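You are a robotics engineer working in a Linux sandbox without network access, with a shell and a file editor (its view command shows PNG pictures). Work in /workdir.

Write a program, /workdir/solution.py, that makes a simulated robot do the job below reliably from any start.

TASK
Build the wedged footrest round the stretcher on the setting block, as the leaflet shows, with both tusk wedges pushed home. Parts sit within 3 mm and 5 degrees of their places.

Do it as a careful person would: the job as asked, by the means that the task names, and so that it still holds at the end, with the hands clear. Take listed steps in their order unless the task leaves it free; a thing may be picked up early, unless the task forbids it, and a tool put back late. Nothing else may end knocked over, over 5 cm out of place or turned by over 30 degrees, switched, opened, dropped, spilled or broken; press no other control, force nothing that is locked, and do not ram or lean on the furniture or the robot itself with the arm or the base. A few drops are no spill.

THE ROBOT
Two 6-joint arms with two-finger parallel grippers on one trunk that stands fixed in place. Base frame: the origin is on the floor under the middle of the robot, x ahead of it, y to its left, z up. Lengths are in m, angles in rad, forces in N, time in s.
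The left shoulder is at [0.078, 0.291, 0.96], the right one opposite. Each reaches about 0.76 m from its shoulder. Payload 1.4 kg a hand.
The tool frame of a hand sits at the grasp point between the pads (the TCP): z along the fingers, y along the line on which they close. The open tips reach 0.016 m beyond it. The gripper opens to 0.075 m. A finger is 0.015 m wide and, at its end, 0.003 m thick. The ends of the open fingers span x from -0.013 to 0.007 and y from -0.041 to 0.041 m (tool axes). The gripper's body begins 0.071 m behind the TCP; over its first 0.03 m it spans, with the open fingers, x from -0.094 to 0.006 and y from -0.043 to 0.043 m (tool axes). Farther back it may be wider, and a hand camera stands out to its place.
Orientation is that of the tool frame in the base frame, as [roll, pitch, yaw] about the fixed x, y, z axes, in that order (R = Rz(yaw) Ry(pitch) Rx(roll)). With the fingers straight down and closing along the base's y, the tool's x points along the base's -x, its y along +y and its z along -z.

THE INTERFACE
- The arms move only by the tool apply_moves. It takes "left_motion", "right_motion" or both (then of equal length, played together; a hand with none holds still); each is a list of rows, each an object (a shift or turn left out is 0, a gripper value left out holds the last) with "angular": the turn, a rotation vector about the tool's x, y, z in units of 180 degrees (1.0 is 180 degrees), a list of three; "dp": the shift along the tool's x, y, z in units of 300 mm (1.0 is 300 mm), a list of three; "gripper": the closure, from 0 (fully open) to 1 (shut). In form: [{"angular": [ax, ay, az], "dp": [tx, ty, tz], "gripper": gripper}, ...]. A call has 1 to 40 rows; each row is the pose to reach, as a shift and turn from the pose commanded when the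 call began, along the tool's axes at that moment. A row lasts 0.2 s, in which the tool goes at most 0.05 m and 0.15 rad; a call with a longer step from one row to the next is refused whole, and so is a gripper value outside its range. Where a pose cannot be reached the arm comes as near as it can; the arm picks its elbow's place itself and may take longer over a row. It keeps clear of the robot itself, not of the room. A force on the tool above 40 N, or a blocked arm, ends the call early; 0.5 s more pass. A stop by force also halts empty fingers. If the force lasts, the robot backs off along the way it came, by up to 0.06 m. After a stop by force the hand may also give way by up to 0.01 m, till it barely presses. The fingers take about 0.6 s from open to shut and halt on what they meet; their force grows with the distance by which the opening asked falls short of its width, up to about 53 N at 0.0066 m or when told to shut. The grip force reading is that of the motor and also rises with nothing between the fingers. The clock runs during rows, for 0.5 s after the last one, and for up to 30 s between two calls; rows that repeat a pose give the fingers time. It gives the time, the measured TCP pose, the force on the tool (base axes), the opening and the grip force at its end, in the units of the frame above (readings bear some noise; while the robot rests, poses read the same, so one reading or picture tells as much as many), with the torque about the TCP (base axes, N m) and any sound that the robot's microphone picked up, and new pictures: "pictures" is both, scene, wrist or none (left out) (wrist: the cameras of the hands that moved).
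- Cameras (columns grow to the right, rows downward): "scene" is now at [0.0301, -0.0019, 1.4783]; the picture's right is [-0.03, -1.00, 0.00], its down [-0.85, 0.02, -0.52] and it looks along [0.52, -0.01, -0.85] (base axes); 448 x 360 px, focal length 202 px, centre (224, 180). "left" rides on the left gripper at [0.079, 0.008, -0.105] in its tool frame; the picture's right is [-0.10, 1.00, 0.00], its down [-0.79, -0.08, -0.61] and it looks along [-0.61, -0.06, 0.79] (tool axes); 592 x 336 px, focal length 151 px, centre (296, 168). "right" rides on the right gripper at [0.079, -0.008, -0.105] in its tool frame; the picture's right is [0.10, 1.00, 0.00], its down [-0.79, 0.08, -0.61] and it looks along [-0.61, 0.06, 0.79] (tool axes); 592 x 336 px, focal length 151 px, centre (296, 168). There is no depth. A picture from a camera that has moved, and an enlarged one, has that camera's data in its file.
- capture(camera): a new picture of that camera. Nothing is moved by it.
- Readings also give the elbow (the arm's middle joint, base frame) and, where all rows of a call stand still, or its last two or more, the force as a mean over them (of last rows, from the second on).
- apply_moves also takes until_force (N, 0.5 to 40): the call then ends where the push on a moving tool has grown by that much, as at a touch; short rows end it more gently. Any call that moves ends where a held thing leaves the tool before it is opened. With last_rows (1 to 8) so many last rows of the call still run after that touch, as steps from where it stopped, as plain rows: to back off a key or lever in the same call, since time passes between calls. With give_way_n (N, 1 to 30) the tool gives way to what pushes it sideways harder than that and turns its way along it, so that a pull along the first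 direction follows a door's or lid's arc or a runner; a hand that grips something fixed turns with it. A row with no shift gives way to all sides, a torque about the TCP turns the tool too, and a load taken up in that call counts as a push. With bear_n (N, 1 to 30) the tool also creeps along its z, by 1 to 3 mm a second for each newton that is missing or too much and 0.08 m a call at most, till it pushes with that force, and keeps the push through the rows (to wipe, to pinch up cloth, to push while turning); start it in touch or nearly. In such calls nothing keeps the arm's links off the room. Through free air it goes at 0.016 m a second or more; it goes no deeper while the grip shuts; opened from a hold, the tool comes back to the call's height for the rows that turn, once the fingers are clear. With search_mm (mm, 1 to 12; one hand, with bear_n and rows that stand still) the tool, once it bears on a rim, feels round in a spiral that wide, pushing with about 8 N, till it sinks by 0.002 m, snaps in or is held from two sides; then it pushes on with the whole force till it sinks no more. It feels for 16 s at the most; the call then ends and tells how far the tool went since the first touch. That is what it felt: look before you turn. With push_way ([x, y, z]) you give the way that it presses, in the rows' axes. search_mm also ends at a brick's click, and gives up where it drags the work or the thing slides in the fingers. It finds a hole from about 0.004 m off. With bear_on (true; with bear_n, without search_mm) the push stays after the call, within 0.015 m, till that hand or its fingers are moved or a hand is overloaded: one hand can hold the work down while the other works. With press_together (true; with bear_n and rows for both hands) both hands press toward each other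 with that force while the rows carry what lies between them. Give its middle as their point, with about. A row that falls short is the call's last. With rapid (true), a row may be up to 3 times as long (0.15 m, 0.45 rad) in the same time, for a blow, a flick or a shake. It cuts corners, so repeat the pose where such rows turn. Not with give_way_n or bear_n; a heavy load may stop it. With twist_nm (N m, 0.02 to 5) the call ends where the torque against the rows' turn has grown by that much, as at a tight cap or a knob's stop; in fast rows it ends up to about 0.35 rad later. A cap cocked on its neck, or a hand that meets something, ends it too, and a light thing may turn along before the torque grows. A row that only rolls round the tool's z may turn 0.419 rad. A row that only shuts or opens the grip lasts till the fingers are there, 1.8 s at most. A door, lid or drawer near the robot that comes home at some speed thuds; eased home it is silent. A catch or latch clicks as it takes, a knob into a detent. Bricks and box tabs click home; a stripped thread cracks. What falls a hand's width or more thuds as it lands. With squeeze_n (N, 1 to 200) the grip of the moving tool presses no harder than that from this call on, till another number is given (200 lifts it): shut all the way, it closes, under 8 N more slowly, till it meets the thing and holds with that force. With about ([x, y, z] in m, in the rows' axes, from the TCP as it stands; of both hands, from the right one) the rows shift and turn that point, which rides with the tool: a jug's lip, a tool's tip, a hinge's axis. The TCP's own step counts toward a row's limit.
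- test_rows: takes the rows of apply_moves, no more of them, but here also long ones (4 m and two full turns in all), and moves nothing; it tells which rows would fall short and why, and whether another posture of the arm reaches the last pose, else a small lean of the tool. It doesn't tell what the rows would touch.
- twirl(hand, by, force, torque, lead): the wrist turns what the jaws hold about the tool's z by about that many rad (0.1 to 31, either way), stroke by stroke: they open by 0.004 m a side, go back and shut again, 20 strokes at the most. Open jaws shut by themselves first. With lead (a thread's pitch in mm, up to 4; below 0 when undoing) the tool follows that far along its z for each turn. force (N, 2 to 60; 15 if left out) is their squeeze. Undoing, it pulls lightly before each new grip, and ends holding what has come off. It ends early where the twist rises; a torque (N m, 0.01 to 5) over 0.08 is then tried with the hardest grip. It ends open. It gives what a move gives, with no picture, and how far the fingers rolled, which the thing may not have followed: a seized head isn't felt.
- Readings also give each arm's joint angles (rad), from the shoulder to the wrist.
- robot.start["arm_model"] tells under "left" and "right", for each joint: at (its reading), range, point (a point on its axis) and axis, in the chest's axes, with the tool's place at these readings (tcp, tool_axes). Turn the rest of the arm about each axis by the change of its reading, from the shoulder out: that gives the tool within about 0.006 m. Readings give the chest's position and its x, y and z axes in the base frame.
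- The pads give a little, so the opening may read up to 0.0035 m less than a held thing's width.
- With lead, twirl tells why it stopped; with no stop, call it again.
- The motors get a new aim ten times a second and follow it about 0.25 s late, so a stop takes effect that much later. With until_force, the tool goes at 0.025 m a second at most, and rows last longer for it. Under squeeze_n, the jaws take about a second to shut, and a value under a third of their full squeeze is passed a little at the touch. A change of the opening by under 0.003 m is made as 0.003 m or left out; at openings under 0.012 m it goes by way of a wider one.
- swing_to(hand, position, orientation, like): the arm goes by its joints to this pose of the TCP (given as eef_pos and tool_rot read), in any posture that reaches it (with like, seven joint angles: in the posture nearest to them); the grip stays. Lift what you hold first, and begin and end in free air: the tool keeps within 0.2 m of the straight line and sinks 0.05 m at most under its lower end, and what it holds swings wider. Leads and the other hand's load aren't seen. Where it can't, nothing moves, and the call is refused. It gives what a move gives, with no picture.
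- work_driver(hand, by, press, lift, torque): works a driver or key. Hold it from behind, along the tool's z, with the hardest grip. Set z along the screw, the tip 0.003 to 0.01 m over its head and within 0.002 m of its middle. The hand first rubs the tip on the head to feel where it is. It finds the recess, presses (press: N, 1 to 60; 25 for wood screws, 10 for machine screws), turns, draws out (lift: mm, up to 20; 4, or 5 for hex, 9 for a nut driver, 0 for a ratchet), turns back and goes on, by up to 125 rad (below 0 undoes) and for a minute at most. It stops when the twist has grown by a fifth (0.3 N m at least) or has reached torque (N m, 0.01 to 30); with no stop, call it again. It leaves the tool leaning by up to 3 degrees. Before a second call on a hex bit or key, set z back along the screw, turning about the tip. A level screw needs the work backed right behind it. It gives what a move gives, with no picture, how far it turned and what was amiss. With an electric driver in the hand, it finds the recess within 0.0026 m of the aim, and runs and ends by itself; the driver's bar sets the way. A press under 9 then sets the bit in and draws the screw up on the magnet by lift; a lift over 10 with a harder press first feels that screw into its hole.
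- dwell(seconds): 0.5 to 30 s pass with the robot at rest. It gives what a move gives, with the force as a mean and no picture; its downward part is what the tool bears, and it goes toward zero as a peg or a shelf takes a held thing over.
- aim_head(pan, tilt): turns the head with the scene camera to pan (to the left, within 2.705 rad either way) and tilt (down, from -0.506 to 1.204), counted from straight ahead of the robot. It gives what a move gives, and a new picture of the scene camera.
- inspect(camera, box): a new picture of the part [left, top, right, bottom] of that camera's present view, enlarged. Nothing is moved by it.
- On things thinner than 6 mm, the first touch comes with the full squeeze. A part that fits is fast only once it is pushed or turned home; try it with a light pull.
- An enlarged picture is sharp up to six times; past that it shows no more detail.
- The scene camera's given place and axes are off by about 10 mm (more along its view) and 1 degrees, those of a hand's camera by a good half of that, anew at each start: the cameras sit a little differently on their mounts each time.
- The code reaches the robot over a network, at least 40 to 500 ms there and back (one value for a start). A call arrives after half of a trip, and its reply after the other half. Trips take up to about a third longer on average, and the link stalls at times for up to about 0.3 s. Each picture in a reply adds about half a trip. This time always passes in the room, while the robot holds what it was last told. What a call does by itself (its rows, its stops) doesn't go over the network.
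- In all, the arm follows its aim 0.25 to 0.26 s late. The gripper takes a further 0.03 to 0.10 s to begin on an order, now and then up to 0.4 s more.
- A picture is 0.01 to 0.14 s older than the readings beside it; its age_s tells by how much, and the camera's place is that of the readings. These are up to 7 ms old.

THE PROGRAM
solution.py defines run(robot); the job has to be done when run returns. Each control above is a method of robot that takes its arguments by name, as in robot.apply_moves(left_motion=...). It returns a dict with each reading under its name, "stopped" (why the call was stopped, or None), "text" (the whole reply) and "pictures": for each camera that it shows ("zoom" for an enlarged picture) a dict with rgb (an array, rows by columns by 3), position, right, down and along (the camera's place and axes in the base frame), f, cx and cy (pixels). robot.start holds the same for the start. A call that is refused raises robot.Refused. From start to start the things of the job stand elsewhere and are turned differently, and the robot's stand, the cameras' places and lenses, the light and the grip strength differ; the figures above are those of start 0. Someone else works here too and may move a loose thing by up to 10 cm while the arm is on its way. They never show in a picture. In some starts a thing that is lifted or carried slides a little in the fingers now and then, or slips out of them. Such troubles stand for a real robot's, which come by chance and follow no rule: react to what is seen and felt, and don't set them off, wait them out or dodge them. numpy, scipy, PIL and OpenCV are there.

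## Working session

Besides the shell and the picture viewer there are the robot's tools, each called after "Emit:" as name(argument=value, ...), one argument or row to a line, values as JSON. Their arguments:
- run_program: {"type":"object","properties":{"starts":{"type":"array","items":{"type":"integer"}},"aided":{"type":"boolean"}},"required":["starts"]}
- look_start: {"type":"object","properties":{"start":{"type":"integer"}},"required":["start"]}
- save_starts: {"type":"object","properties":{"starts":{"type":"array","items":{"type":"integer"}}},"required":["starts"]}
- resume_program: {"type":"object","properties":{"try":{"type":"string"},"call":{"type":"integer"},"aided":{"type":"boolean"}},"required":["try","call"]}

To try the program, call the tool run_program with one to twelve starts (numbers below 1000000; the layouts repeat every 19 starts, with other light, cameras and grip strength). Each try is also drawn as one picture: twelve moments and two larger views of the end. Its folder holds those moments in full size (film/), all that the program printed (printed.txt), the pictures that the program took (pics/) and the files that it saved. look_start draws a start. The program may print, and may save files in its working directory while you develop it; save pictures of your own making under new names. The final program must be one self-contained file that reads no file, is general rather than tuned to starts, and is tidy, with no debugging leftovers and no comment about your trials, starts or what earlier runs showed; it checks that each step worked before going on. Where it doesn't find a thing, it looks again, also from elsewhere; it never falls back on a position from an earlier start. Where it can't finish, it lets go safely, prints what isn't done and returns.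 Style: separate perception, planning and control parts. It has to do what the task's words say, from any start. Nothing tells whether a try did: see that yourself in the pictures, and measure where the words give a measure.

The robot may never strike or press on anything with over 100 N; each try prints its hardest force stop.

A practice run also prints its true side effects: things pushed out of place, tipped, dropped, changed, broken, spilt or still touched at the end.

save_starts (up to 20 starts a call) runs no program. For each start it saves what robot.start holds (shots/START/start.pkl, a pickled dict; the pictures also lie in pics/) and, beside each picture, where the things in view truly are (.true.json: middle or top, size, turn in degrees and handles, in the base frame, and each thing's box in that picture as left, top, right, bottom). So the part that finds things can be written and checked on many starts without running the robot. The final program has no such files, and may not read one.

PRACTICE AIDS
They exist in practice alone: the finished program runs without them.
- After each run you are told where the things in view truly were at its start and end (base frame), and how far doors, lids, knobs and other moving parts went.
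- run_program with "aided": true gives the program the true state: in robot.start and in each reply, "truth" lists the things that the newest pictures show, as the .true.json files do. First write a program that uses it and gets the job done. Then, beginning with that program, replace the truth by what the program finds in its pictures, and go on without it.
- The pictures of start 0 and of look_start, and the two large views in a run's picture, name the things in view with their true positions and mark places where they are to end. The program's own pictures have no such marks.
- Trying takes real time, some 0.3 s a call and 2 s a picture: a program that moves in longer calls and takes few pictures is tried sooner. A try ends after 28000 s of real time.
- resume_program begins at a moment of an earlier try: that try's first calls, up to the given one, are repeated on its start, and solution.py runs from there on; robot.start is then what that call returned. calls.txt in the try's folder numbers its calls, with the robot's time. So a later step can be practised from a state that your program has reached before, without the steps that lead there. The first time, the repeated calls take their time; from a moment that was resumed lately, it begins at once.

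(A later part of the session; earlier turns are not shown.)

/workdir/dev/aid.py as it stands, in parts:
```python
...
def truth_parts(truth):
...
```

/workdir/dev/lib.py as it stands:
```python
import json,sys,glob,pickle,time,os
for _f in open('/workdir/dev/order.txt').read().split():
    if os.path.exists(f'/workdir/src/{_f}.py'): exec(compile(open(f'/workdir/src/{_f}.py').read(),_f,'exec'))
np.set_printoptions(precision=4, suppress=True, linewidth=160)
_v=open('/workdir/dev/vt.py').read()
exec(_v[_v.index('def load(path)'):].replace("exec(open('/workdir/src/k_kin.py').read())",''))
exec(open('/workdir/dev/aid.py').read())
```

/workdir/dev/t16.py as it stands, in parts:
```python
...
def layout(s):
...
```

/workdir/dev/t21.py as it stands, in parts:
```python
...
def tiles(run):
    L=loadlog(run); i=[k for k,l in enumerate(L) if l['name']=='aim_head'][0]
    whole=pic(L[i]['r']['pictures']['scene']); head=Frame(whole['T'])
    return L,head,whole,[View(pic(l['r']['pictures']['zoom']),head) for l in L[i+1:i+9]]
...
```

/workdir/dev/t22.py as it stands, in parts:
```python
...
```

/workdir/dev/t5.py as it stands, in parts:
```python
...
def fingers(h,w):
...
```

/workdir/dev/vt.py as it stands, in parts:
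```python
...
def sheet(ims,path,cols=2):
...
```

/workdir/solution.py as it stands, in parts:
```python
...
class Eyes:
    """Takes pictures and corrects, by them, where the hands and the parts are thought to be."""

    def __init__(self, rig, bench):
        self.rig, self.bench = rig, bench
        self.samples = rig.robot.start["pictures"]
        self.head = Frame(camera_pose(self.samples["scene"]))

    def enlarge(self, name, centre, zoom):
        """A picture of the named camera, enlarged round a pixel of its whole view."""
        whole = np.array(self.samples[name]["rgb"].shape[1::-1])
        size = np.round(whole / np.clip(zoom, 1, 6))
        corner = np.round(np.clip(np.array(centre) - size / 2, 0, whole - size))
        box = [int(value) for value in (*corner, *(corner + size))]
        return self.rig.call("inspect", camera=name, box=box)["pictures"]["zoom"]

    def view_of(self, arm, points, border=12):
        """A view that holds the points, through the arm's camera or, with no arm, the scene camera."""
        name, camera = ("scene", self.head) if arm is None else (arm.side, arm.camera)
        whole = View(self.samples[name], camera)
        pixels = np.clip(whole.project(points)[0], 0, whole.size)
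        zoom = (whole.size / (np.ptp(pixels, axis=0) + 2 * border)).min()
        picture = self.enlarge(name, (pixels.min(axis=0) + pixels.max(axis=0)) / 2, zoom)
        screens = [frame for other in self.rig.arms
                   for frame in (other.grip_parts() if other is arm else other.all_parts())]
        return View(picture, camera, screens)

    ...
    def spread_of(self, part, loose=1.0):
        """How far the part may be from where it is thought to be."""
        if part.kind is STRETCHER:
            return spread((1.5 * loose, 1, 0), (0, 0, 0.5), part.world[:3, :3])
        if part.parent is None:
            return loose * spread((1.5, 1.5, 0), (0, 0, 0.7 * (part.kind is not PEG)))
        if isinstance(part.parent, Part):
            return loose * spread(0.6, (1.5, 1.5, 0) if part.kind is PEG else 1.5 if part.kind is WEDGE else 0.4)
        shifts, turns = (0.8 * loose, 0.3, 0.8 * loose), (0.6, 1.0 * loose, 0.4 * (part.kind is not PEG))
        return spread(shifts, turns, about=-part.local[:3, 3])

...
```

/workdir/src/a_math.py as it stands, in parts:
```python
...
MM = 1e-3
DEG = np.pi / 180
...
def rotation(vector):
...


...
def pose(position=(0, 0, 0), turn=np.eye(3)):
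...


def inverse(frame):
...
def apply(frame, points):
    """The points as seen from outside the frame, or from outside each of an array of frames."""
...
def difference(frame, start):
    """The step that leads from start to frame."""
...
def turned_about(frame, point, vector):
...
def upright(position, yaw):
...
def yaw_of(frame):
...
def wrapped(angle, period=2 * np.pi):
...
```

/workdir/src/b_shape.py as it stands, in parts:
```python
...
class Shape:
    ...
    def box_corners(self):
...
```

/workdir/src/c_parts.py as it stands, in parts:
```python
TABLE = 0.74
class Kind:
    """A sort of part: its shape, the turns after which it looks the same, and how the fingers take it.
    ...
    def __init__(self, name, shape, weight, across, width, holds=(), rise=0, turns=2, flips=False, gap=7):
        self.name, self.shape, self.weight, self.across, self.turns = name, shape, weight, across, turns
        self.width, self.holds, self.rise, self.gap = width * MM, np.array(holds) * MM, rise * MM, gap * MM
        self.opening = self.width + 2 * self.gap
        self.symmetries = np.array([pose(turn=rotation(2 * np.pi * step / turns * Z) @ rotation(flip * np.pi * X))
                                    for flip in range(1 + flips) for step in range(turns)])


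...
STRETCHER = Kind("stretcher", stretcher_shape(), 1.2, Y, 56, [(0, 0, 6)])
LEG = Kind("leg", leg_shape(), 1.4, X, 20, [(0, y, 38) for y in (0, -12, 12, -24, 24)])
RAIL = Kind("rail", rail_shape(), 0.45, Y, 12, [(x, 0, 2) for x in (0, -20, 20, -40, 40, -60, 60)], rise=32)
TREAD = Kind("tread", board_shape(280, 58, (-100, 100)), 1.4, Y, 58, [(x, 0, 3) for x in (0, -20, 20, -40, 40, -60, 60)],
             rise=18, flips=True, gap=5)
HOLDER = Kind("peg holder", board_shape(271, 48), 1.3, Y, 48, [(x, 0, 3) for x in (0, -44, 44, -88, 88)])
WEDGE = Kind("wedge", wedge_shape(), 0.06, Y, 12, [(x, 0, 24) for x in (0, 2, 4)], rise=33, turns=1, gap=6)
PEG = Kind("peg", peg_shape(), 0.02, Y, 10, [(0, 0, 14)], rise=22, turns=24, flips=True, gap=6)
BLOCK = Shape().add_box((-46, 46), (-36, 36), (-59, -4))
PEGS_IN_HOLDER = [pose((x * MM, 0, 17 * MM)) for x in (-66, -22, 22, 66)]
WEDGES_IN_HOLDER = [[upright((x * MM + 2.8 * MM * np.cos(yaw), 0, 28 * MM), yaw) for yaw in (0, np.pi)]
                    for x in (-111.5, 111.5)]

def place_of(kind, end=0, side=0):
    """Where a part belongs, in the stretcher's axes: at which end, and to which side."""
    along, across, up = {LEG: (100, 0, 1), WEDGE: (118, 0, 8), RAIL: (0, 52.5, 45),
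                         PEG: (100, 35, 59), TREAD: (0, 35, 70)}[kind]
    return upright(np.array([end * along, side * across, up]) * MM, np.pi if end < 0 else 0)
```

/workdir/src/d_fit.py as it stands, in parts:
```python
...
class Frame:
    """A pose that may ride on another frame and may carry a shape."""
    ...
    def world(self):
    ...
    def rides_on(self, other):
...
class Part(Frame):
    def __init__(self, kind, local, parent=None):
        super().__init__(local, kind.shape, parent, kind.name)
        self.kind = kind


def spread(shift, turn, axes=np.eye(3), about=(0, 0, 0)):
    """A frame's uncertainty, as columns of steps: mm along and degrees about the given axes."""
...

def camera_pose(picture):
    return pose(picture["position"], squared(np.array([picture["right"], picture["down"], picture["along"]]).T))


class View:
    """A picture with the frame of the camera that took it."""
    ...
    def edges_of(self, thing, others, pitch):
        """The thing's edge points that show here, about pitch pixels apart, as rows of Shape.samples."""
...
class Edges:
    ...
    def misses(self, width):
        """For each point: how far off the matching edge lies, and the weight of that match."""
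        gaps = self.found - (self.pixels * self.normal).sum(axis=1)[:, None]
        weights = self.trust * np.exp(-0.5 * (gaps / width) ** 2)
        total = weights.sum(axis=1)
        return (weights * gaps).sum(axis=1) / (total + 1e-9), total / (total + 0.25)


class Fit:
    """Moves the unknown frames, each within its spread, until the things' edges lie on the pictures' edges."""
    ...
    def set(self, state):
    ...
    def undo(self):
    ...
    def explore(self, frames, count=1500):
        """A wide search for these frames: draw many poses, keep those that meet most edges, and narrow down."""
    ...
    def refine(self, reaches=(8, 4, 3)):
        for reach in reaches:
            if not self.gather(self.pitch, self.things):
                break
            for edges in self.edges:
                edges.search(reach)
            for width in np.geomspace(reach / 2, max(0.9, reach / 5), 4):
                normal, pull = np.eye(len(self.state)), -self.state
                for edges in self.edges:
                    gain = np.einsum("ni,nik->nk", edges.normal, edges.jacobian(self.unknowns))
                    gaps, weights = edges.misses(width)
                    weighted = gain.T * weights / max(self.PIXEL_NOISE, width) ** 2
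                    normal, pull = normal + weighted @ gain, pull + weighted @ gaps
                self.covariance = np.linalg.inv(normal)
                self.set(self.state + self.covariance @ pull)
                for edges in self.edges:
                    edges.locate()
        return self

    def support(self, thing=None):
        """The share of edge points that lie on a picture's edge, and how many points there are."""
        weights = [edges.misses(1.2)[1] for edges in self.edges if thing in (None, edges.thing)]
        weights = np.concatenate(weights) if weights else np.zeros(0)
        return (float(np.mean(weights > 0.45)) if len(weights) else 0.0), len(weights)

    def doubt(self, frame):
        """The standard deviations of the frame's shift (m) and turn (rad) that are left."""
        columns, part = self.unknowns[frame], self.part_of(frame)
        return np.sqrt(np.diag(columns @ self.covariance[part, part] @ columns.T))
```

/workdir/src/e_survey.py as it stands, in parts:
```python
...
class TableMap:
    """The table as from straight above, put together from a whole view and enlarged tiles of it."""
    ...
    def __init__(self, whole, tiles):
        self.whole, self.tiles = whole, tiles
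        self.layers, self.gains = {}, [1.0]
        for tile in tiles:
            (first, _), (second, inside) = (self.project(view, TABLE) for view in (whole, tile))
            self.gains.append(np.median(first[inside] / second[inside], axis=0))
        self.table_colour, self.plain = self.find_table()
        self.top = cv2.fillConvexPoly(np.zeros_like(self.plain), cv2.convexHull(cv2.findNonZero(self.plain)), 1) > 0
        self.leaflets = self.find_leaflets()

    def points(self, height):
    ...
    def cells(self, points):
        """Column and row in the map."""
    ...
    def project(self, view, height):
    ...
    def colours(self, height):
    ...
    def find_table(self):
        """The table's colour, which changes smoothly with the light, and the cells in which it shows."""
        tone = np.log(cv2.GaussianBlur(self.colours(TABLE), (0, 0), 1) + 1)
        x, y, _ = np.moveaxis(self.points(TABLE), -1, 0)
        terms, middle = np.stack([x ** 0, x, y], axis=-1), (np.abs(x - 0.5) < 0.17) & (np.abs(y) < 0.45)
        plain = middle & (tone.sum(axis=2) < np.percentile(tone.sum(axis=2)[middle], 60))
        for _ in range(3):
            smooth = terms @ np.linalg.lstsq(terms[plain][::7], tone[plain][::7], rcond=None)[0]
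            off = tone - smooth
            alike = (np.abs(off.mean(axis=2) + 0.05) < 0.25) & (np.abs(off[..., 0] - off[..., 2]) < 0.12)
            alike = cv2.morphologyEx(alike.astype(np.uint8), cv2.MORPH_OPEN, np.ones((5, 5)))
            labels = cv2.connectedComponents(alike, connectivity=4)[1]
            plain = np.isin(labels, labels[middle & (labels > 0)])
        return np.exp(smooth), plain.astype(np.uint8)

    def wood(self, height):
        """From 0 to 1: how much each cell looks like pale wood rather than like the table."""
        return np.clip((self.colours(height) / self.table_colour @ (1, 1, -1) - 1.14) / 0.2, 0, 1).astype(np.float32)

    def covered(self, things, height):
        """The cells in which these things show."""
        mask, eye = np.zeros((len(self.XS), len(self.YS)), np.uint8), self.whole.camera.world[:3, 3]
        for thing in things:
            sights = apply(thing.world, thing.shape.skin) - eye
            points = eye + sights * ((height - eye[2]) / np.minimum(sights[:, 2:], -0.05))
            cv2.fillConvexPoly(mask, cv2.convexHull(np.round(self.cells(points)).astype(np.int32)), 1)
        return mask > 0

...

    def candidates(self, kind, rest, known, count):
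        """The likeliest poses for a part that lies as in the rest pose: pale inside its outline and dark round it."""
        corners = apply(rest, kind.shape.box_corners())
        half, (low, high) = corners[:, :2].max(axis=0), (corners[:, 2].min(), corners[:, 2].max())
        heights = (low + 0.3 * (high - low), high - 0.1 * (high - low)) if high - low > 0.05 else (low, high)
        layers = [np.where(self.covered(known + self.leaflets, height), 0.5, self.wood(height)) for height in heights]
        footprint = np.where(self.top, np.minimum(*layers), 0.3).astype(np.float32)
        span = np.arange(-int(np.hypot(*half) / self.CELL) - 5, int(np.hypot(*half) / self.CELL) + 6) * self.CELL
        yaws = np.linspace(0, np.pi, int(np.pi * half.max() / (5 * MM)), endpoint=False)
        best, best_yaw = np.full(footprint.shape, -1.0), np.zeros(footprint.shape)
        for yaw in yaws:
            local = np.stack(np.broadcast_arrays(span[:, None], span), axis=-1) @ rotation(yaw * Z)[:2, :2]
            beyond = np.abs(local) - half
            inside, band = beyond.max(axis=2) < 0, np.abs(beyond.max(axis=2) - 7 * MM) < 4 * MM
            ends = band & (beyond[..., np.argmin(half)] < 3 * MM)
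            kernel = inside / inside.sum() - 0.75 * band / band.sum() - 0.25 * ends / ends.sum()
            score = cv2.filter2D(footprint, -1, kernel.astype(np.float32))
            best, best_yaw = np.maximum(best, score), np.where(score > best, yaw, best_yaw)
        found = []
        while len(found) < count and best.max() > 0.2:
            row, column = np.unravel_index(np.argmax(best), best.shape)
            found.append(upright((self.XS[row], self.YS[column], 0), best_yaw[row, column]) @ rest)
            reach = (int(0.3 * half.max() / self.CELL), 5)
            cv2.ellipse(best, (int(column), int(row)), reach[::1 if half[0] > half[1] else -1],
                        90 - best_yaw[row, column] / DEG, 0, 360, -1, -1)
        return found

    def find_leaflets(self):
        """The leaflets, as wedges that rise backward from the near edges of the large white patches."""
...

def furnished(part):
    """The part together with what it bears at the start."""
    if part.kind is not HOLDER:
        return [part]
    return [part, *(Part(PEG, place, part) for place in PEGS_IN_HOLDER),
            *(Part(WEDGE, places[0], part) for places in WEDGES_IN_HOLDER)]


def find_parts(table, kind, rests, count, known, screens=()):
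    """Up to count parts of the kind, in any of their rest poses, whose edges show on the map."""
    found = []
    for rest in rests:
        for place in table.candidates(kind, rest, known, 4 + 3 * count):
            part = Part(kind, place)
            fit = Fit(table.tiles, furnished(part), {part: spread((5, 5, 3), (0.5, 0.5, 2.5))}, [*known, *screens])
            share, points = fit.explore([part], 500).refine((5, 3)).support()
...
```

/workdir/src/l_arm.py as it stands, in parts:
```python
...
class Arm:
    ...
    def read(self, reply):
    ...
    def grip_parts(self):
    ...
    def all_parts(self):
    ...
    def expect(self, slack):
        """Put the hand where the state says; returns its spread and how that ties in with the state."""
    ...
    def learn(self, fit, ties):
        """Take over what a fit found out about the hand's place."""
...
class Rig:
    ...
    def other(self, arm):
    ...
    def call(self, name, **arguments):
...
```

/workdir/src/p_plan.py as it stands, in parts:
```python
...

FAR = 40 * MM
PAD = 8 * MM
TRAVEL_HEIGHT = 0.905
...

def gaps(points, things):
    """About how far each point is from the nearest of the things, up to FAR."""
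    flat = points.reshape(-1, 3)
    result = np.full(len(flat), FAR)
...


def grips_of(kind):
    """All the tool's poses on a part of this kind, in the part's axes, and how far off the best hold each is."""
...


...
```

View /workdir/v/a.png

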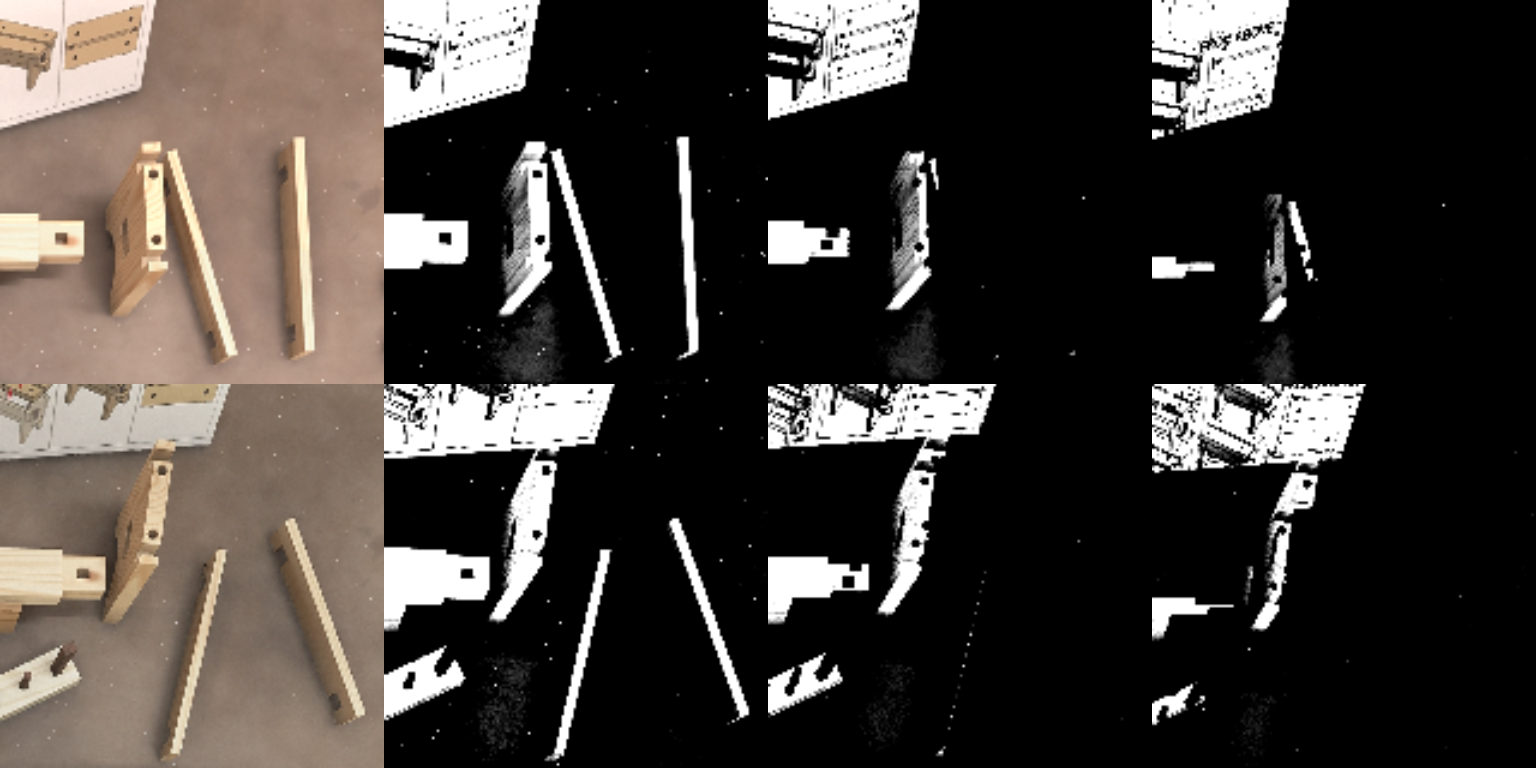

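```bash
cd /workdir && python3 - <<'E'
p='src/e_survey.py'; s=open(p).read()
a=s.index('        """From 0 to 1: how much each cell'); b=s.index("    def covered(")
s=s[:a]+'''        """From 0 to 1: how much each cell looks like wood, which is paler than the table or, in shade, yellower."""
        off = np.log((self.colours(height) + 1) / self.table_colour)
        return np.clip(np.maximum((off.mean(axis=2) - 0.17) / 0.15, (off @ (0.5, 0.5, -1) - 0.07) / 0.1), 0, 1)

'''+s[b:]
open(p,'w').write(s)
E
python3 dev/t22.py 19 21 22 23 25 26 27 28 24 20
```

```text
19 str 95m 83 79 77 69 | peg 91n 70 63 60 55 | tre 100h 99d 82 81 79h | leg 95a 93a 92a 78a 56 | rai 94g 94c 86g 82 79c |  7.9s 3
21 str 100m 71 67 64 56 | peg 94n 56 55 55 54 | tre 100h 100h 73 71d 71d | leg 98e 98e 77e 73e 59 | rai 99g 98c 83g 80 79 |  7.6s 2
22 str 100n 79 78 65 64 | peg 91m 74 72 69 60 | tre 100h 100h 100d 77d 74h | leg 99e 98a 97a 93e 65a | rai 99c 82c 81 74 71 |  7.4s 1
23 str 98n 75 74 66 64n | peg 89m 66 64 57 56 | tre 100h 83 81 80d 79 | leg 99a 99a 98e 52 45 | rai 99g 98c 86 83 82 |  7.5s 3
25 str 100m 75 72 66 66 | peg 94n 72 69 65 62 | tre 100h 93d 78 71 70 | leg 95a 95a 50 38 37 | rai 98g 97c 82 81c 80g |  7.8s 2
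26 str 94m 81 70 68 65 | peg 90 76 66 61 58 | tre 100d 99h 85 80 79 | leg 98a 98a 97e 60e 51 | rai 99c 83c 83 78 77 |  7.7s 2
27 str 98n 70 69 69 68 | peg 93m 72 71 66 65 | tre 100h 87d 80 80 77 | leg 99e 98e 98a 98a 59e | rai 99c 98g 80 78 70 |  7.8s 2
28 str 100m 83 69 65 62 | peg 97n 76 74 73 69n | tre 100d 100h 78 76 74 | leg 99e 99e 99e 98a 98a | rai 99g 97c 96 93 93 |  7.8s 2
24 str 89m 73 73 69 66 | peg 97n 78 70 63 61 | tre 100h 98d 83 79 79 | leg 98e 97e 97a 96e 63e | rai 98c 98g 81 81 76c |  8.0s 2
20 str 99n 78 77 68 65 | peg 94m 76 64 62 60 | tre 99h 98d 80 79 77 | leg 99e 99a 54 43 40 | rai 99g 99c 89 82c 80 |  7.9s 2
```

```bash
cd /workdir && python3 - <<'E'
p='src/d_fit.py'; s=open(p).read()
a=s.index("    def support(self"); b=s.index("    def doubt(self")
s=s[:a]+'''    def support(self, thing=None):
        """The share of edge points that lie on a picture's edge, and how many points there are.

        The few edges across a long thing count for more than the many along it.
        """
        chosen = [edges for edges in self.edges if thing in (None, edges.thing)]
        if not chosen:
            return 0.0, 0
        met = np.concatenate([edges.misses(1.2)[1] for edges in chosen]) > 0.45
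        ways = np.concatenate([np.abs(edges.samples[:, 3:6]).argmax(axis=1) for edges in chosen])
        return float(np.average(met, weights=np.bincount(ways)[ways] ** -0.6)), len(met)

'''+s[b:]
open(p,'w').write(s)
E
cat > dev/t23.py <<'E'
exec(open('/workdir/dev/t21.py').read().split('if __name__')[0])
exec(open('/workdir/dev/t16.py').read().split('if __name__')[0].split('\n',1)[1])
ims=[]
for s,kind,idx in ((19,LEG,4),(25,LEG,4),(26,RAIL,6),(22,RAIL,6)):
    L,head,whole,vs=tiles(f'014_start{s}'); M=TableMap(View(whole,head),vs); T=truth_parts(layout(s%19)); t=T[idx]
    C=M.candidates(kind,pose((0,0,t.world[2,3])),[p for p in T if p.kind in(STRETCHER,TREAD,HOLDER)],30)
    print(s,t.world[:2,3],[(i,np.round((c[:2,3]-t.world[:2,3])*1e3),round(wrapped(yaw_of(c)-yaw_of(t.world),np.pi)/DEG)) for i,c in enumerate(C) if np.linalg.norm(c[:2,3]-t.world[:2,3])<0.07])
    r,c=np.round(M.cells(t.world[:3,3])[::-1]).astype(int)
    crop=lambda a:cv2.resize(np.ascontiguousarray(a[r-55:r+55,c-55:c+55][::-1,::-1]).astype(np.uint8),None,fx=2.6,fy=2.6)
    g=lambda a:np.dstack([a*255]*3); h=(0.776,0.848) if kind is LEG else (0.74,0.772)
    ims+=[crop(np.clip(M.colours(0.756)[...,::-1],0,255)),crop(g(np.minimum(M.wood(h[0]),M.wood(h[1]))))]
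sheet(ims,'/workdir/v/a.png',4)
E
python3 dev/t23.py | sed 's/array//g'
```

```text
19 [ 0.6   -0.232] [(7, ([ 3., -4.]), 18), (16, ([-15.,  -4.]), -7), (28, ([-33., -10.]), -16)]
25 [ 0.406 -0.252] [(3, ([ 17., -38.]), 10), (10, ([ -7., -44.]), 6), (13, ([-19.,  -2.]), 1), (17, ([-1., -8.]), -3), (18, ([-25., -20.]), -29), (26, ([  2., -29.]), 27), (28, ([ 20., -20.]), 27)]
26 [ 0.519 -0.409] [(11, ([6., 5.]), 0), (14, ([36., 35.]), 0), (20, ([-24., -28.]), 0)]
22 [ 0.609 -0.158] [(15, ([21., -3.]), -1), (20, ([ 30., -54.]), -1)]
```

View /workdir/v/a.png

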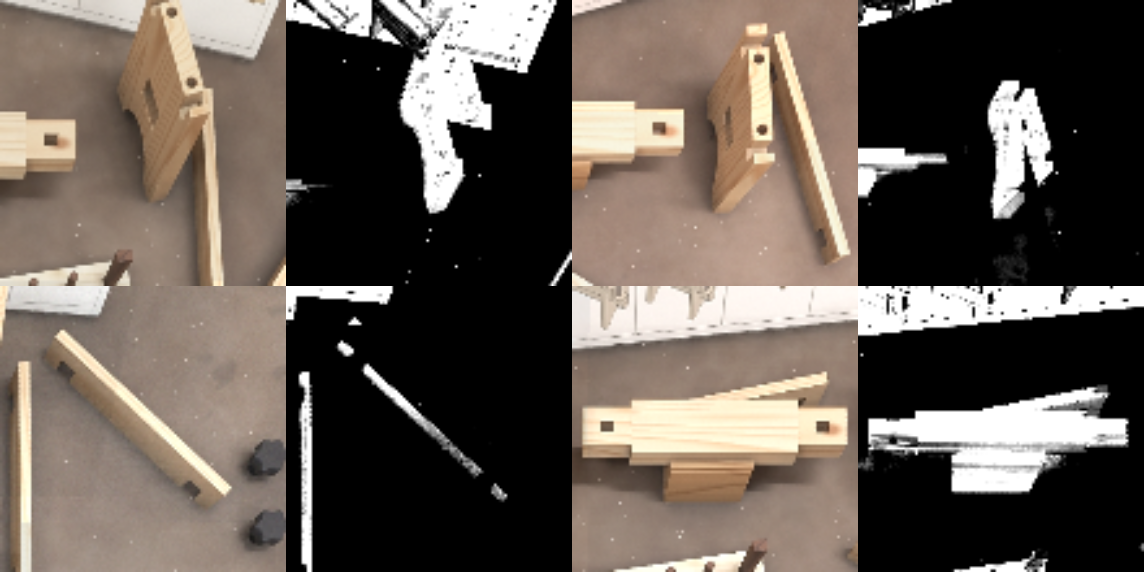

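```bash
cd /workdir && python3 - <<'E'
p='src/e_survey.py'; s=open(p).read()
s=s.replace("heights = (low + 0.3 * (high - low), high - 0.1 * (high - low)) if high - low > 0.05 else (low, high)","heights = (low + 0.2 * (high - low), high)")
a=s.index("def find_parts(")
s=s[:a]+'''def overlap(part, others):
    """Whether the part would stand within one of the others."""
    return gaps(apply(part.world, part.shape.skin), others).min() < -4 * MM


def find_parts(table, wanted, known):
    """Look on the map for the wanted kinds, the clearest first: each find helps to tell the rest apart."""
    wanted, found = list(wanted), []
    for count, width, least in ((6, 1, 0.9), (10, 1.5, 0.88), (20, 2, 0.85), (36, 2, 0.8)):
        trials = []
        for kind in dict.fromkeys(wanted):
            for place in table.candidates(kind, pose(kind.lies_at * Z), known + found, count):
                part = Part(kind, place)
                group = furnished(part)
                loose = spread((5 * width, 5 * width, 3), (0.5, 0.5, width * 0.35 / np.ptp(kind.shape.skin[:, :2])))
                fit = Fit(table.tiles, group, {part: loose}, known + found).explore([part], 600).refine((5, 3))
                share, points = fit.support()
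                trials.append((share * min(1, points / 60), group))
        for share, group in sorted(trials, key=lambda trial: -trial[0]):
            if share > least and group[0].kind in wanted and not overlap(group[0], known + found):
                wanted.remove(group[0].kind)
                found += group
                print('found', count, group[0].name, round(share, 2))
    return found
'''
open(p,'w').write(s)
p='src/c_parts.py'; s=open(p).read()
s=s.replace("        self.opening = self.width + 2 * self.gap\n","        self.opening, self.lies_at = self.width + 2 * self.gap, TABLE - shape.low[2]\n")
s=s.replace("LEG = Kind(\"leg\"","STRETCHER.lies_at += 50 * MM\nLEG = Kind(\"leg\"")
open(p,'w').write(s)
E
cat > dev/t22.py <<'E'
exec(open('/workdir/dev/t21.py').read().split('if __name__')[0])
exec(open('/workdir/dev/t16.py').read().split('if __name__')[0].split('\n',1)[1])
import io,contextlib
for s in map(int,sys.argv[1:]):
    L,head,whole,vs=tiles(f'014_start{s}'); t0=time.time(); M=TableMap(View(whole,head),vs); T=truth_parts(layout(s%19))
    with contextlib.redirect_stdout(io.StringIO()) as o: F=find_parts(M,[STRETCHER,HOLDER,TREAD,TREAD,LEG,LEG,RAIL,RAIL],[])
    F=[p for p in F if p.parent is None]
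    err=lambda p:min([np.linalg.norm(t.world[:2,3]-p.world[:2,3])*1e3 for t in T if t.kind is p.kind]+[999])
    print(s,len(F),' '.join(f'{p.name[:3]}:{l.split()[1]}/{l.split()[-1]}/{err(p):.0f}' for p,l in zip(F,o.getvalue().splitlines())),f'{time.time()-t0:.0f}s')
E
python3 dev/t22.py 19 21 22 23 25 26 27 28 24 20
```

```text
19 8 tre:6/0.99/8 str:6/0.97/1 tre:6/0.96/6 leg:6/0.95/7 leg:10/0.96/6 rai:10/0.9/7 rai:10/0.9/4 peg:20/0.86/1 16s
21 8 str:6/1.0/7 tre:6/1.0/2 leg:6/0.99/10 rai:6/0.97/11 leg:6/0.97/2 rai:6/0.96/14 tre:10/1.0/2 peg:10/0.91/6 9s
22 8 tre:6/1.0/18 str:6/1.0/20 rai:6/1.0/19 tre:6/0.99/17 leg:6/0.99/22 leg:6/0.97/16 rai:10/1.0/19 peg:20/0.88/18 13s
23 8 tre:6/1.0/14 str:6/0.99/14 rai:6/0.98/13 rai:6/0.96/14 leg:10/0.99/15 tre:20/1.0/14 leg:20/0.99/14 peg:20/0.87/13 18s
25 8 str:6/1.0/12 tre:6/1.0/12 leg:6/0.99/13 leg:6/0.96/12 rai:6/0.95/15 rai:6/0.94/14 peg:6/0.91/13 tre:6/0.9/12 6s
26 8 tre:6/1.0/10 rai:6/0.99/9 leg:6/0.98/10 rai:6/0.97/7 str:6/0.96/8 tre:10/0.99/9 leg:10/0.98/8 peg:20/0.87/999 15s
27 8 tre:6/1.0/18 str:6/0.99/22 leg:6/0.98/25 leg:6/0.97/21 rai:6/0.95/28 tre:6/0.91/20 rai:10/1.0/25 peg:10/0.89/22 9s
28 8 tre:6/1.0/14 tre:6/1.0/16 str:6/1.0/14 rai:6/0.99/16 leg:6/0.99/13 leg:6/0.99/14 rai:6/0.94/16 peg:6/0.94/14 6s
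24 8 tre:6/1.0/22 rai:6/0.98/18 tre:6/0.97/20 leg:6/0.97/18 rai:6/0.94/17 peg:6/0.9/18 leg:10/0.96/19 str:36/0.83/20 13s
20 8 str:6/0.99/4 leg:6/0.99/3 rai:6/0.98/7 tre:6/0.98/4 tre:6/0.96/3 peg:6/0.91/5 leg:10/0.99/6 rai:10/0.9/7 9s
```

```bash
cd /workdir && python3 - <<'E'
p='src/e_survey.py'; s=open(p).read()
a=s.index("\n\ndef furnished(part):")
s=s[:a]+'''

def find_parts(table, missing, everything):
    """Look on the map for the missing parts, the clearest first: each find helps to tell the rest apart.

    What rides on a part is looked for along with it. Returns the parts that are still missing.
    """
    missing = list(missing)
    for count, width, least in ((6, 1, 0.9), (10, 1.5, 0.88), (20, 2, 0.85), (36, 2, 0.8)):
        known = [thing for thing in everything if not any(thing.rides_on(part) for part in missing)]
        trials = []
        for part in {part.kind: part for part in missing}.values():
            group = [thing for thing in everything if thing.rides_on(part)]
            loose = spread((5 * width, 5 * width, 3), (0.5, 0.5, width * 0.35 / np.ptp(part.shape.skin)))
            for place in table.candidates(part.kind, pose(part.kind.lies_at * Z), known, count):
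                for half_turns in range(1 + (len(group) > 1)):
                    part.local = turned_about(place, place[:3, 3], half_turns * np.pi * Z)
                    fit = Fit(table.tiles, group, {part: loose}, known).explore([part], 600).refine((5, 3))
                    share, points = fit.support()
                    trials.append((share * min(1, points / 60), part.kind, part.local))
        for share, kind, place in sorted(trials, key=lambda trial: -trial[0]):
            part = next((part for part in missing if part.kind is kind), None)
            if part and share > least and gaps(apply(place, kind.shape.skin), known).min() > -4 * MM:
                print('found', count, part.name, round(share, 2), [round(t[0], 2) for t in sorted(trials, key=lambda trial: -trial[0]) if t[1] is kind][:4])
                part.local = upright((*place[:2, 3], kind.lies_at), yaw_of(place))
                missing.remove(part)
                known += [thing for thing in everything if thing.rides_on(part)]
    return missing
'''
s=s.replace("""        terms, middle = np.stack([x ** 0, x, y], axis=-1), (np.abs(x - 0.5) < 0.17) & (np.abs(y) < 0.45)
""","""        terms = np.stack([x ** 0, x, y], axis=-1)
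        middle = (np.abs(x - 0.5) < 0.17) & (np.abs(y) < 0.45) & (tone.min(axis=2) > 1)
""")
s=s.replace("""        self.leaflets = self.find_leaflets()
""","").replace("known + self.leaflets, height","known, height")
s=s.replace('''    def candidates(self, kind, rest, known, count):''','''    def candidates(self, kind, rest, known, count):''')
open(p,'w').write(s)

p='src/p_plan.py'; s=open(p).read()
a=s.index("def gaps(points"); b=s.index("def grips_of")
g=s[a:b]; s=s[:a]+s[b:]; s=s.replace("FAR = 40 * MM\n","")
open(p,'w').write(s)
p='src/d_fit.py'; s=open(p).read()
s=s.replace("def camera_pose(picture):",g.replace("up to FAR","up to far").replace("def gaps(points, things)","def gaps(points, things, far=40 * MM)").replace("FAR","far")+"def camera_pose(picture):")
s=s.replace("        self.kind = kind\n","        self.kind, self.seat = kind, None\n")
s=s.replace("gaps = self.found -","offsets = self.found -").replace("(gaps / width)","(offsets / width)").replace("(weights * gaps)","(weights * offsets)").replace("gaps, weights = edges.misses","offsets, weights = edges.misses").replace("weighted @ gaps","weighted @ offsets")
open(p,'w').write(s)

p='src/c_parts.py'; s=open(p).read()
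a=s.index("WEDGES_IN_HOLDER"); b=s.index("def place_of")
s=s[:a]+'''WEDGES_IN_HOLDER = [pose((x * MM, 0, 28 * MM)) for x in (-108.7, 114.3)]


'''+s[b:]
s+='''

SIGNS = (1, -1)
SEATS = [*((LEG, end, 0) for end in SIGNS), *((WEDGE, end, 0) for end in SIGNS), *((RAIL, 0, side) for side in SIGNS),
         *((PEG, end, side) for side in SIGNS for end in SIGNS), *((TREAD, 0, side) for side in SIGNS)]
'''
open(p,'w').write(s)
E
cat > src/m_eyes.py <<'E'


# ======================================================================================
# Perception: looking at the bench
# ======================================================================================

def corners_of(*things):
    return np.vstack([apply(thing.world, thing.shape.box_corners()) for thing in things])


class Bench:
    """The things on the table, as far as they are known. Fitted parts ride on the stretcher."""

    def __init__(self):
        self.stretcher, self.holder = Part(STRETCHER, np.eye(4)), Part(HOLDER, np.eye(4))
        self.parts = [self.stretcher, self.holder, *(Part(kind, np.eye(4)) for kind in (LEG, RAIL, TREAD) * 2),
                      *(Part(PEG, place, self.holder) for place in PEGS_IN_HOLDER),
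                      *(Part(WEDGE, place, self.holder) for place in WEDGES_IN_HOLDER)]
        self.block, self.leaflets, self.table = Frame(np.eye(4), BLOCK), [], None

    def loose(self, kind):
        return [part for part in self.parts if part.kind is kind and not part.rides_on(self.stretcher)]

    def fitted(self, kind):
        return [part for part in self.parts if part.kind is kind and part.parent is self.stretcher]

    def with_riders(self, base):
        return [part for part in self.parts if part.rides_on(base)]

    def things(self):
        return [*self.parts, self.block, *self.leaflets]

    def misfit(self, part, place):
        """How far the part is off a place given in the stretcher's axes: the distance and the angle."""
        local = inverse(self.stretcher.world) @ part.world
        steps = np.array([difference(local @ symmetry, place) for symmetry in part.kind.symmetries])
        if part.kind is PEG:
            return np.linalg.norm(steps[0, :3]), np.arccos(min(1, abs(local[2, 2])))
        return np.linalg.norm(steps[0, :3]), np.linalg.norm(steps[:, 3:], axis=1).min()

    def is_done(self, kind, end, side):
        misfits = (self.misfit(part, place_of(kind, end, side)) for part in self.fitted(kind))
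        return any(distance < 3 * MM and angle < 5 * DEG for distance, angle in misfits)


class Eyes:
    """Takes pictures and corrects, by them, where the hands and the parts are thought to be."""

    SURE = 0.8

    def __init__(self, rig, bench):
        self.rig, self.bench = rig, bench
        self.samples = dict(rig.robot.start["pictures"])
        self.head = Frame(camera_pose(self.samples["scene"]))

    def enlarge(self, name, centre, zoom):
        """A picture of the named camera, enlarged round a pixel of its whole view."""
        whole = np.array(self.samples[name]["rgb"].shape[1::-1])
        size = np.round(whole / np.clip(zoom, 1, 6))
        corner = np.round(np.clip(np.array(centre) - size / 2, 0, whole - size))
        box = [int(value) for value in (*corner, *(corner + size))]
        return self.rig.call("inspect", camera=name, box=box)["pictures"]["zoom"]

    def view_of(self, arm, points, border=12):
        """A view that holds the points, through the arm's camera or, with no arm, the scene camera."""
        name, camera = ("scene", self.head) if arm is None else (arm.side, arm.camera)
        whole = View(self.samples[name], camera)
        pixels = np.clip(whole.project(points)[0], 0, whole.size)
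        zoom = (whole.size / (np.ptp(pixels, axis=0) + 2 * border)).min()
        picture = self.enlarge(name, (pixels.min(axis=0) + pixels.max(axis=0)) / 2, zoom)
        screens = [frame for other in self.rig.arms
                   for frame in (other.grip_parts() if other is arm else other.all_parts())]
        return View(picture, camera, screens)

    def calibrate(self, arm):
        """Find how the hand's camera sits, from the open fingers."""
        view = View(self.enlarge(arm.side, (296, 200), 2), arm.camera)
        Fit([view], arm.fingers.values(), {arm.camera: spread(6, 0.6)}).explore([arm.camera]).refine()

    def aim_head(self):
        self.samples["scene"] = self.rig.call("aim_head", pan=0.0, tilt=1.05)["pictures"]["scene"]
        self.head.local = camera_pose(self.samples["scene"])

    def map_table(self, arm=None):
        """A map of the table through the scene camera or, of its own half, through an arm's camera."""
        columns = (-2, -1, 0, 1) if arm is None else (arm.sign - 1, arm.sign)
        tiles = [self.view_of(arm, np.array(list(itertools.product(xs, 0.33 * np.array([y, y + 1]), (TABLE, 0.8)))), 3)
                 for xs in ((0.15, 0.46), (0.46, 0.8)) for y in columns]
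        return TableMap(self.view_of(arm, np.zeros((1, 3)), 1000), tiles)

    def level_head(self, table):
        """All parts lie flat on the table, which tells the scene camera's true height and tilt."""
        unknowns = {part: spread((15, 15, 0), (0, 0, 1.5)) for part in self.bench.parts if part.parent is None}
        for _ in range(2):
            Fit(table.tiles, self.bench.parts, {**unknowns, self.head: spread((4, 4, 12), (1, 1, 0.4))}).refine((6, 4, 3))

    def review(self, table, parts):
        """Check the parts against the map; returns those that are not where they were thought to be."""
        fit = Fit(table.tiles, parts, {part: self.spread_of(part, 2) for part in parts}, self.bench.things())
        fit.explore([part for part in parts if part is self.bench.stretcher] or parts[:1]).refine((6, 4, 3))
        return [part for part in parts if fit.support(part)[1] > 8 and fit.support(part)[0] < self.SURE]

    def astray(self):
        """How far the stretcher has slid along its block."""
        stretcher, block = self.bench.stretcher, self.bench.block.world
        view = self.view_of(None, corners_of(stretcher), 4)
        fit = Fit([view], [stretcher], {stretcher: self.spread_of(stretcher, 3)}, self.bench.things())
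        fit.explore([stretcher]).refine()
        distance = apply(inverse(block), stretcher.world[:3, 3])[0]
        fit.undo()
        return distance

    def spread_of(self, part, loose=1.0):
        """How far the part may be from where it is thought to be."""
        if part.kind is STRETCHER:
            return spread((1.5 * loose, 1, 0), (0, 0, 0.5), part.world[:3, :3])
        if part.parent is None:
            return loose * spread((1.5, 1.5, 0), (0, 0, 0.7 * (part.kind is not PEG)))
        if isinstance(part.parent, Part):
            turns = (1.5, 1.5, 0) if part.kind is PEG else 1.5 if part.kind is WEDGE else 0.4
            return np.hstack([spread(0.6 * np.array([loose ** 0.5, loose ** 0.5, loose]), 0), spread(0, turns) * loose ** 0.7])
        shifts, turns = (0.8 * loose, 0.3, 0.8 * loose), (0.6, 1.0 * loose, 0.4 * (part.kind is not PEG))
        return spread(shifts, turns, about=-part.local[:3, 3])

    def look(self, arm, focus, close=(), doubts=None, slack=1.0, scene=False):
        """Look through the arm's camera at the focus points, and closer at each set of close points.

        doubts tells for some parts how many times looser than usual their places are. If they don't show
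        there, they are sought farther off. Returns those of them that are not found.
        """
        doubts = {**({arm.held: 1} if arm.held else {}), **(doubts or {})}
        columns, ties = arm.expect(slack)
        unsure = np.linalg.norm(columns[:3]) > 4 * MM
        views = [self.view_of(arm, focus, 300 if unsure else 25)] + [self.view_of(None, focus, 6) for _ in range(scene)]
        parts = [part for part in self.bench.parts
                 if part in doubts or any(len(view.edges_of(part, [], 20)) > 2 for view in views)]
        fixed = {arm.hand: columns, **({self.head: spread(2, 0.1)} if scene else {})}
        fit = self.match(views, fixed, parts, doubts)
        if close:
            views += [self.view_of(arm, points) for points in close]
            fit.refine()
        for widening in (3, 8):
            weak = [part for part in doubts if fit.support(part)[0] < self.SURE + 0.05]
            if not weak:
                break
            state = fit.state
            fit.undo()
            wider = self.match(views, fixed, parts, {**doubts, **{part: widening * doubts[part] for part in weak}})
            if sum(wider.support(part)[0] - fit.support(part)[0] for part in doubts) > 0.04:
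                fit = wider
            else:
                fit.set(state)
        if scene:
            self.head.local = fit.starts[self.head]
        arm.learn(fit, ties if slack <= 1 and fit.support()[0] > self.SURE - 0.1 else None)
        self.last = fit
        return [part for part in doubts if fit.support(part)[0] < self.SURE - 0.1]

    def match(self, views, cameras, parts, doubts):
        """Fit the cameras' carriers and the parts to the views."""
        unknowns = {**cameras, **{part: self.spread_of(part, doubts.get(part, 1)) for part in parts}}
        fit = Fit(views, parts, unknowns, self.bench.things())
        fit.explore(list(cameras)[:1] + [part for part in doubts if part.parent is None and doubts[part] < 5])
        for part in doubts:
            if doubts[part] > 1 and (part.parent is not None or doubts[part] >= 5):
                fit.explore([part])
        return fit.refine()
E
cat > dev/t22.py <<'E'
exec(open('/workdir/dev/t21.py').read().split('if __name__')[0])
exec(open('/workdir/dev/t16.py').read().split('if __name__')[0].split('\n',1)[1])
import io,contextlib
for s in map(int,sys.argv[1:]):
    L,head,whole,vs=tiles(f'014_start{s}'); t0=time.time(); M=TableMap(View(whole,head),vs); T=truth_parts(layout(s%19))
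    B=Bench(); B.leaflets=M.find_leaflets(); E=Eyes.__new__(Eyes); E.bench=B; E.head=head
    with contextlib.redirect_stdout(io.StringIO()) as o: miss=find_parts(M,[p for p in B.parts if p.parent is None],B.things())
    h0=head.local; E.level_head(M)
    pairs=[(p,min([t for t in T if t.kind is p.kind],key=lambda t:np.linalg.norm(t.world[:2,3]-p.world[:2,3]))) for p in B.parts if any(t.kind is p.kind for t in T)]
    A=np.array([p.world[:2,3] for p,t in pairs]); Bt=np.array([t.world[:2,3] for p,t in pairs]); a,b=A-A.mean(0),Bt-Bt.mean(0)
    ang=np.arctan2((a[:,0]*b[:,1]-a[:,1]*b[:,0]).sum(),(a*b).sum()); res=a@rotation(ang*Z)[:2,:2].T-b
    f=Fit(vs,B.parts,{head:spread(.01,.001)}).refine((3,))
    print(s,len(miss),[l[5:] for l in o.getvalue().splitlines() if 'holder' in l],'off',np.round((A-Bt).mean(0)*1e3),round(ang/DEG,1),'res',np.round(np.abs(res).max()*1e3,1),'wedge yaw',[round(wrapped(yaw_of(p.world)-yaw_of(t.world))/DEG) for p,t in pairs if p.kind is WEDGE],'min sup',[round(v,2) for v in sorted(f.support(p)[0] for p in B.parts)[:4]],[p.name for p in E.review(M,B.parts)],f'{time.time()-t0:.0f}s')
E
python3 dev/t22.py 19 21 22 23 25 26 27 28 24 20
```

```text
19 0 [' 6 peg holder 0.97 [0.97, 0.86, 0.61, 0.59]'] off [-3. -2.] 0.5 res 6.3 wedge yaw [0, 0] min sup [0.77, 0.91, 0.92, 0.95] ['stretcher'] 13s
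21 0 [' 6 peg holder 0.99 [0.99, 0.89, 0.54, 0.52]'] off [-6. -8.] 0.6 res 1.4 wedge yaw [-1, -1] min sup [0.96, 0.97, 0.98, 0.98] [] 12s
22 0 [' 6 peg holder 1.0 [1.0, 0.87, 0.65, 0.65]'] off [ 18. -26.] -3.6 res 331.7 wedge yaw [1, 1] min sup [0.81, 0.92, 0.97, 0.99] [] 17s
23 0 [' 6 peg holder 0.99 [0.99, 0.85, 0.65, 0.65]'] off [-3. 13.] -0.3 res 2.6 wedge yaw [0, 0] min sup [0.96, 0.97, 0.97, 0.98] [] 17s
25 0 [' 6 peg holder 0.98 [0.98, 0.91, 0.63, 0.6]'] off [-9. -6.] 0.1 res 1.4 wedge yaw [0, 0] min sup [0.95, 0.96, 0.96, 0.99] [] 9s
26 0 [' 6 peg holder 0.98 [0.98, 0.86, 0.68, 0.66]'] off [-1.  3.] -0.7 res 1.1 wedge yaw [0, 0] min sup [0.92, 0.96, 0.96, 0.97] [] 12s
27 0 [' 6 peg holder 1.0 [1.0, 0.89, 0.66, 0.65]'] off [-17.  -9.] 0.8 res 1.5 wedge yaw [0, 0] min sup [0.94, 0.97, 0.98, 0.98] [] 11s
28 0 [' 6 peg holder 0.96 [0.96, 0.94, 0.7, 0.68]'] off [ 6. 11.] 0.6 res 8.9 wedge yaw [0, 0] min sup [0.66, 0.97, 0.97, 0.97] ['stretcher'] 10s
24 0 [' 6 peg holder 0.97 [0.97, 0.9, 0.72, 0.71]'] off [ 7. -7.] -0.4 res 8.4 wedge yaw [0, 0] min sup [0.62, 0.84, 0.93, 0.97] ['leg'] 19s
20 0 [' 6 peg holder 0.99 [0.99, 0.91, 0.63, 0.62]'] off [ 6. -5.] -0.4 res 1.6 wedge yaw [1, 1] min sup [0.91, 0.96, 0.97, 0.98] [] 13s
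```

```bash
cd /workdir && python3 - <<'E'
p='src/m_eyes.py'; s=open(p).read()
a=s.index("        unknowns = {part: spread((15, 15, 0)"); b=s.index("    def astray(")
s=s[:a]+'''        unknowns = {part: spread((15, 15, 0), (0, 0, 1.5)) for part in self.bench.parts if part.parent is None}
        for _ in range(3):
            Fit(table.tiles, self.bench.parts, {**unknowns, self.head: spread((4, 4, 12), (1, 1, 0.4))}).refine((6, 4, 3))
            self.review(table, unknowns)

    def review(self, table, parts):
        """Seek each part, with its riders, near its place on the map; returns those that don't show there."""
        missing = []
        for part in parts:
            fit = Fit(table.tiles, self.bench.with_riders(part), {part: self.spread_of(part, 3)}, self.bench.things())
            share, points = fit.explore([part], 600).refine((5, 3)).support()
            if share < self.SURE and points > 8:
                fit.undo()
                missing.append(part)
        return missing

'''+s[b:]
s=s.replace("return spread((1.5 * loose, 1, 0), (0, 0, 0.5), part.world[:3, :3])","return spread((1.5 * loose, loose ** 0.5, 0), (0, 0, 0.5 * loose ** 0.5), part.world[:3, :3])")
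open(p,'w').write(s)
p='src/e_survey.py'; s=open(p).read()
s=s.replace("""                part.local = upright((*place[:2, 3], kind.lies_at), yaw_of(place))
""","""                sight = place[:3, 3] - table.whole.camera.world[:3, 3]
                part.local = upright(place[:3, 3] + sight * (kind.lies_at - place[2, 3]) / sight[2], yaw_of(place))
""")
open(p,'w').write(s)
E
sed -i "s/if 'holder' in l\]/if 'rail' in l]/; s/E.review(M,B.parts)/E.review(M,[p for p in B.parts if p.parent is None])/" dev/t22.py
python3 dev/t22.py 19 22 28 24
```

```text
19 0 [' 10 rail 0.9 [0.9, 0.9, 0.89, 0.8]', ' 10 rail 0.89 [0.9, 0.9, 0.89, 0.8]'] off [-1. -1.] 0.4 res 1.0 wedge yaw [0, 0] min sup [0.91, 0.91, 0.94, 0.96] [] 15s
22 0 [' 6 rail 1.0 [1.0, 0.84, 0.75, 0.71]', ' 10 rail 1.0 [1.0, 0.84, 0.76, 0.74]'] off [13. -1.] -0.3 res 1.5 wedge yaw [1, 1] min sup [0.92, 0.98, 0.99, 0.99] [] 13s
28 0 [' 6 rail 0.99 [0.99, 0.94, 0.76, 0.67]', ' 6 rail 0.94 [0.99, 0.94, 0.76, 0.67]'] off [ 3. 11.] 0.6 res 2.1 wedge yaw [0, 0] min sup [0.97, 0.97, 0.97, 0.99] [] 12s
24 0 [' 6 rail 0.98 [0.98, 0.94, 0.81, 0.8]', ' 6 rail 0.94 [0.98, 0.94, 0.81, 0.8]'] off [ 5. -8.] -0.3 res 2.7 wedge yaw [0, 0] min sup [0.93, 0.95, 0.96, 0.97] [] 21s
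```

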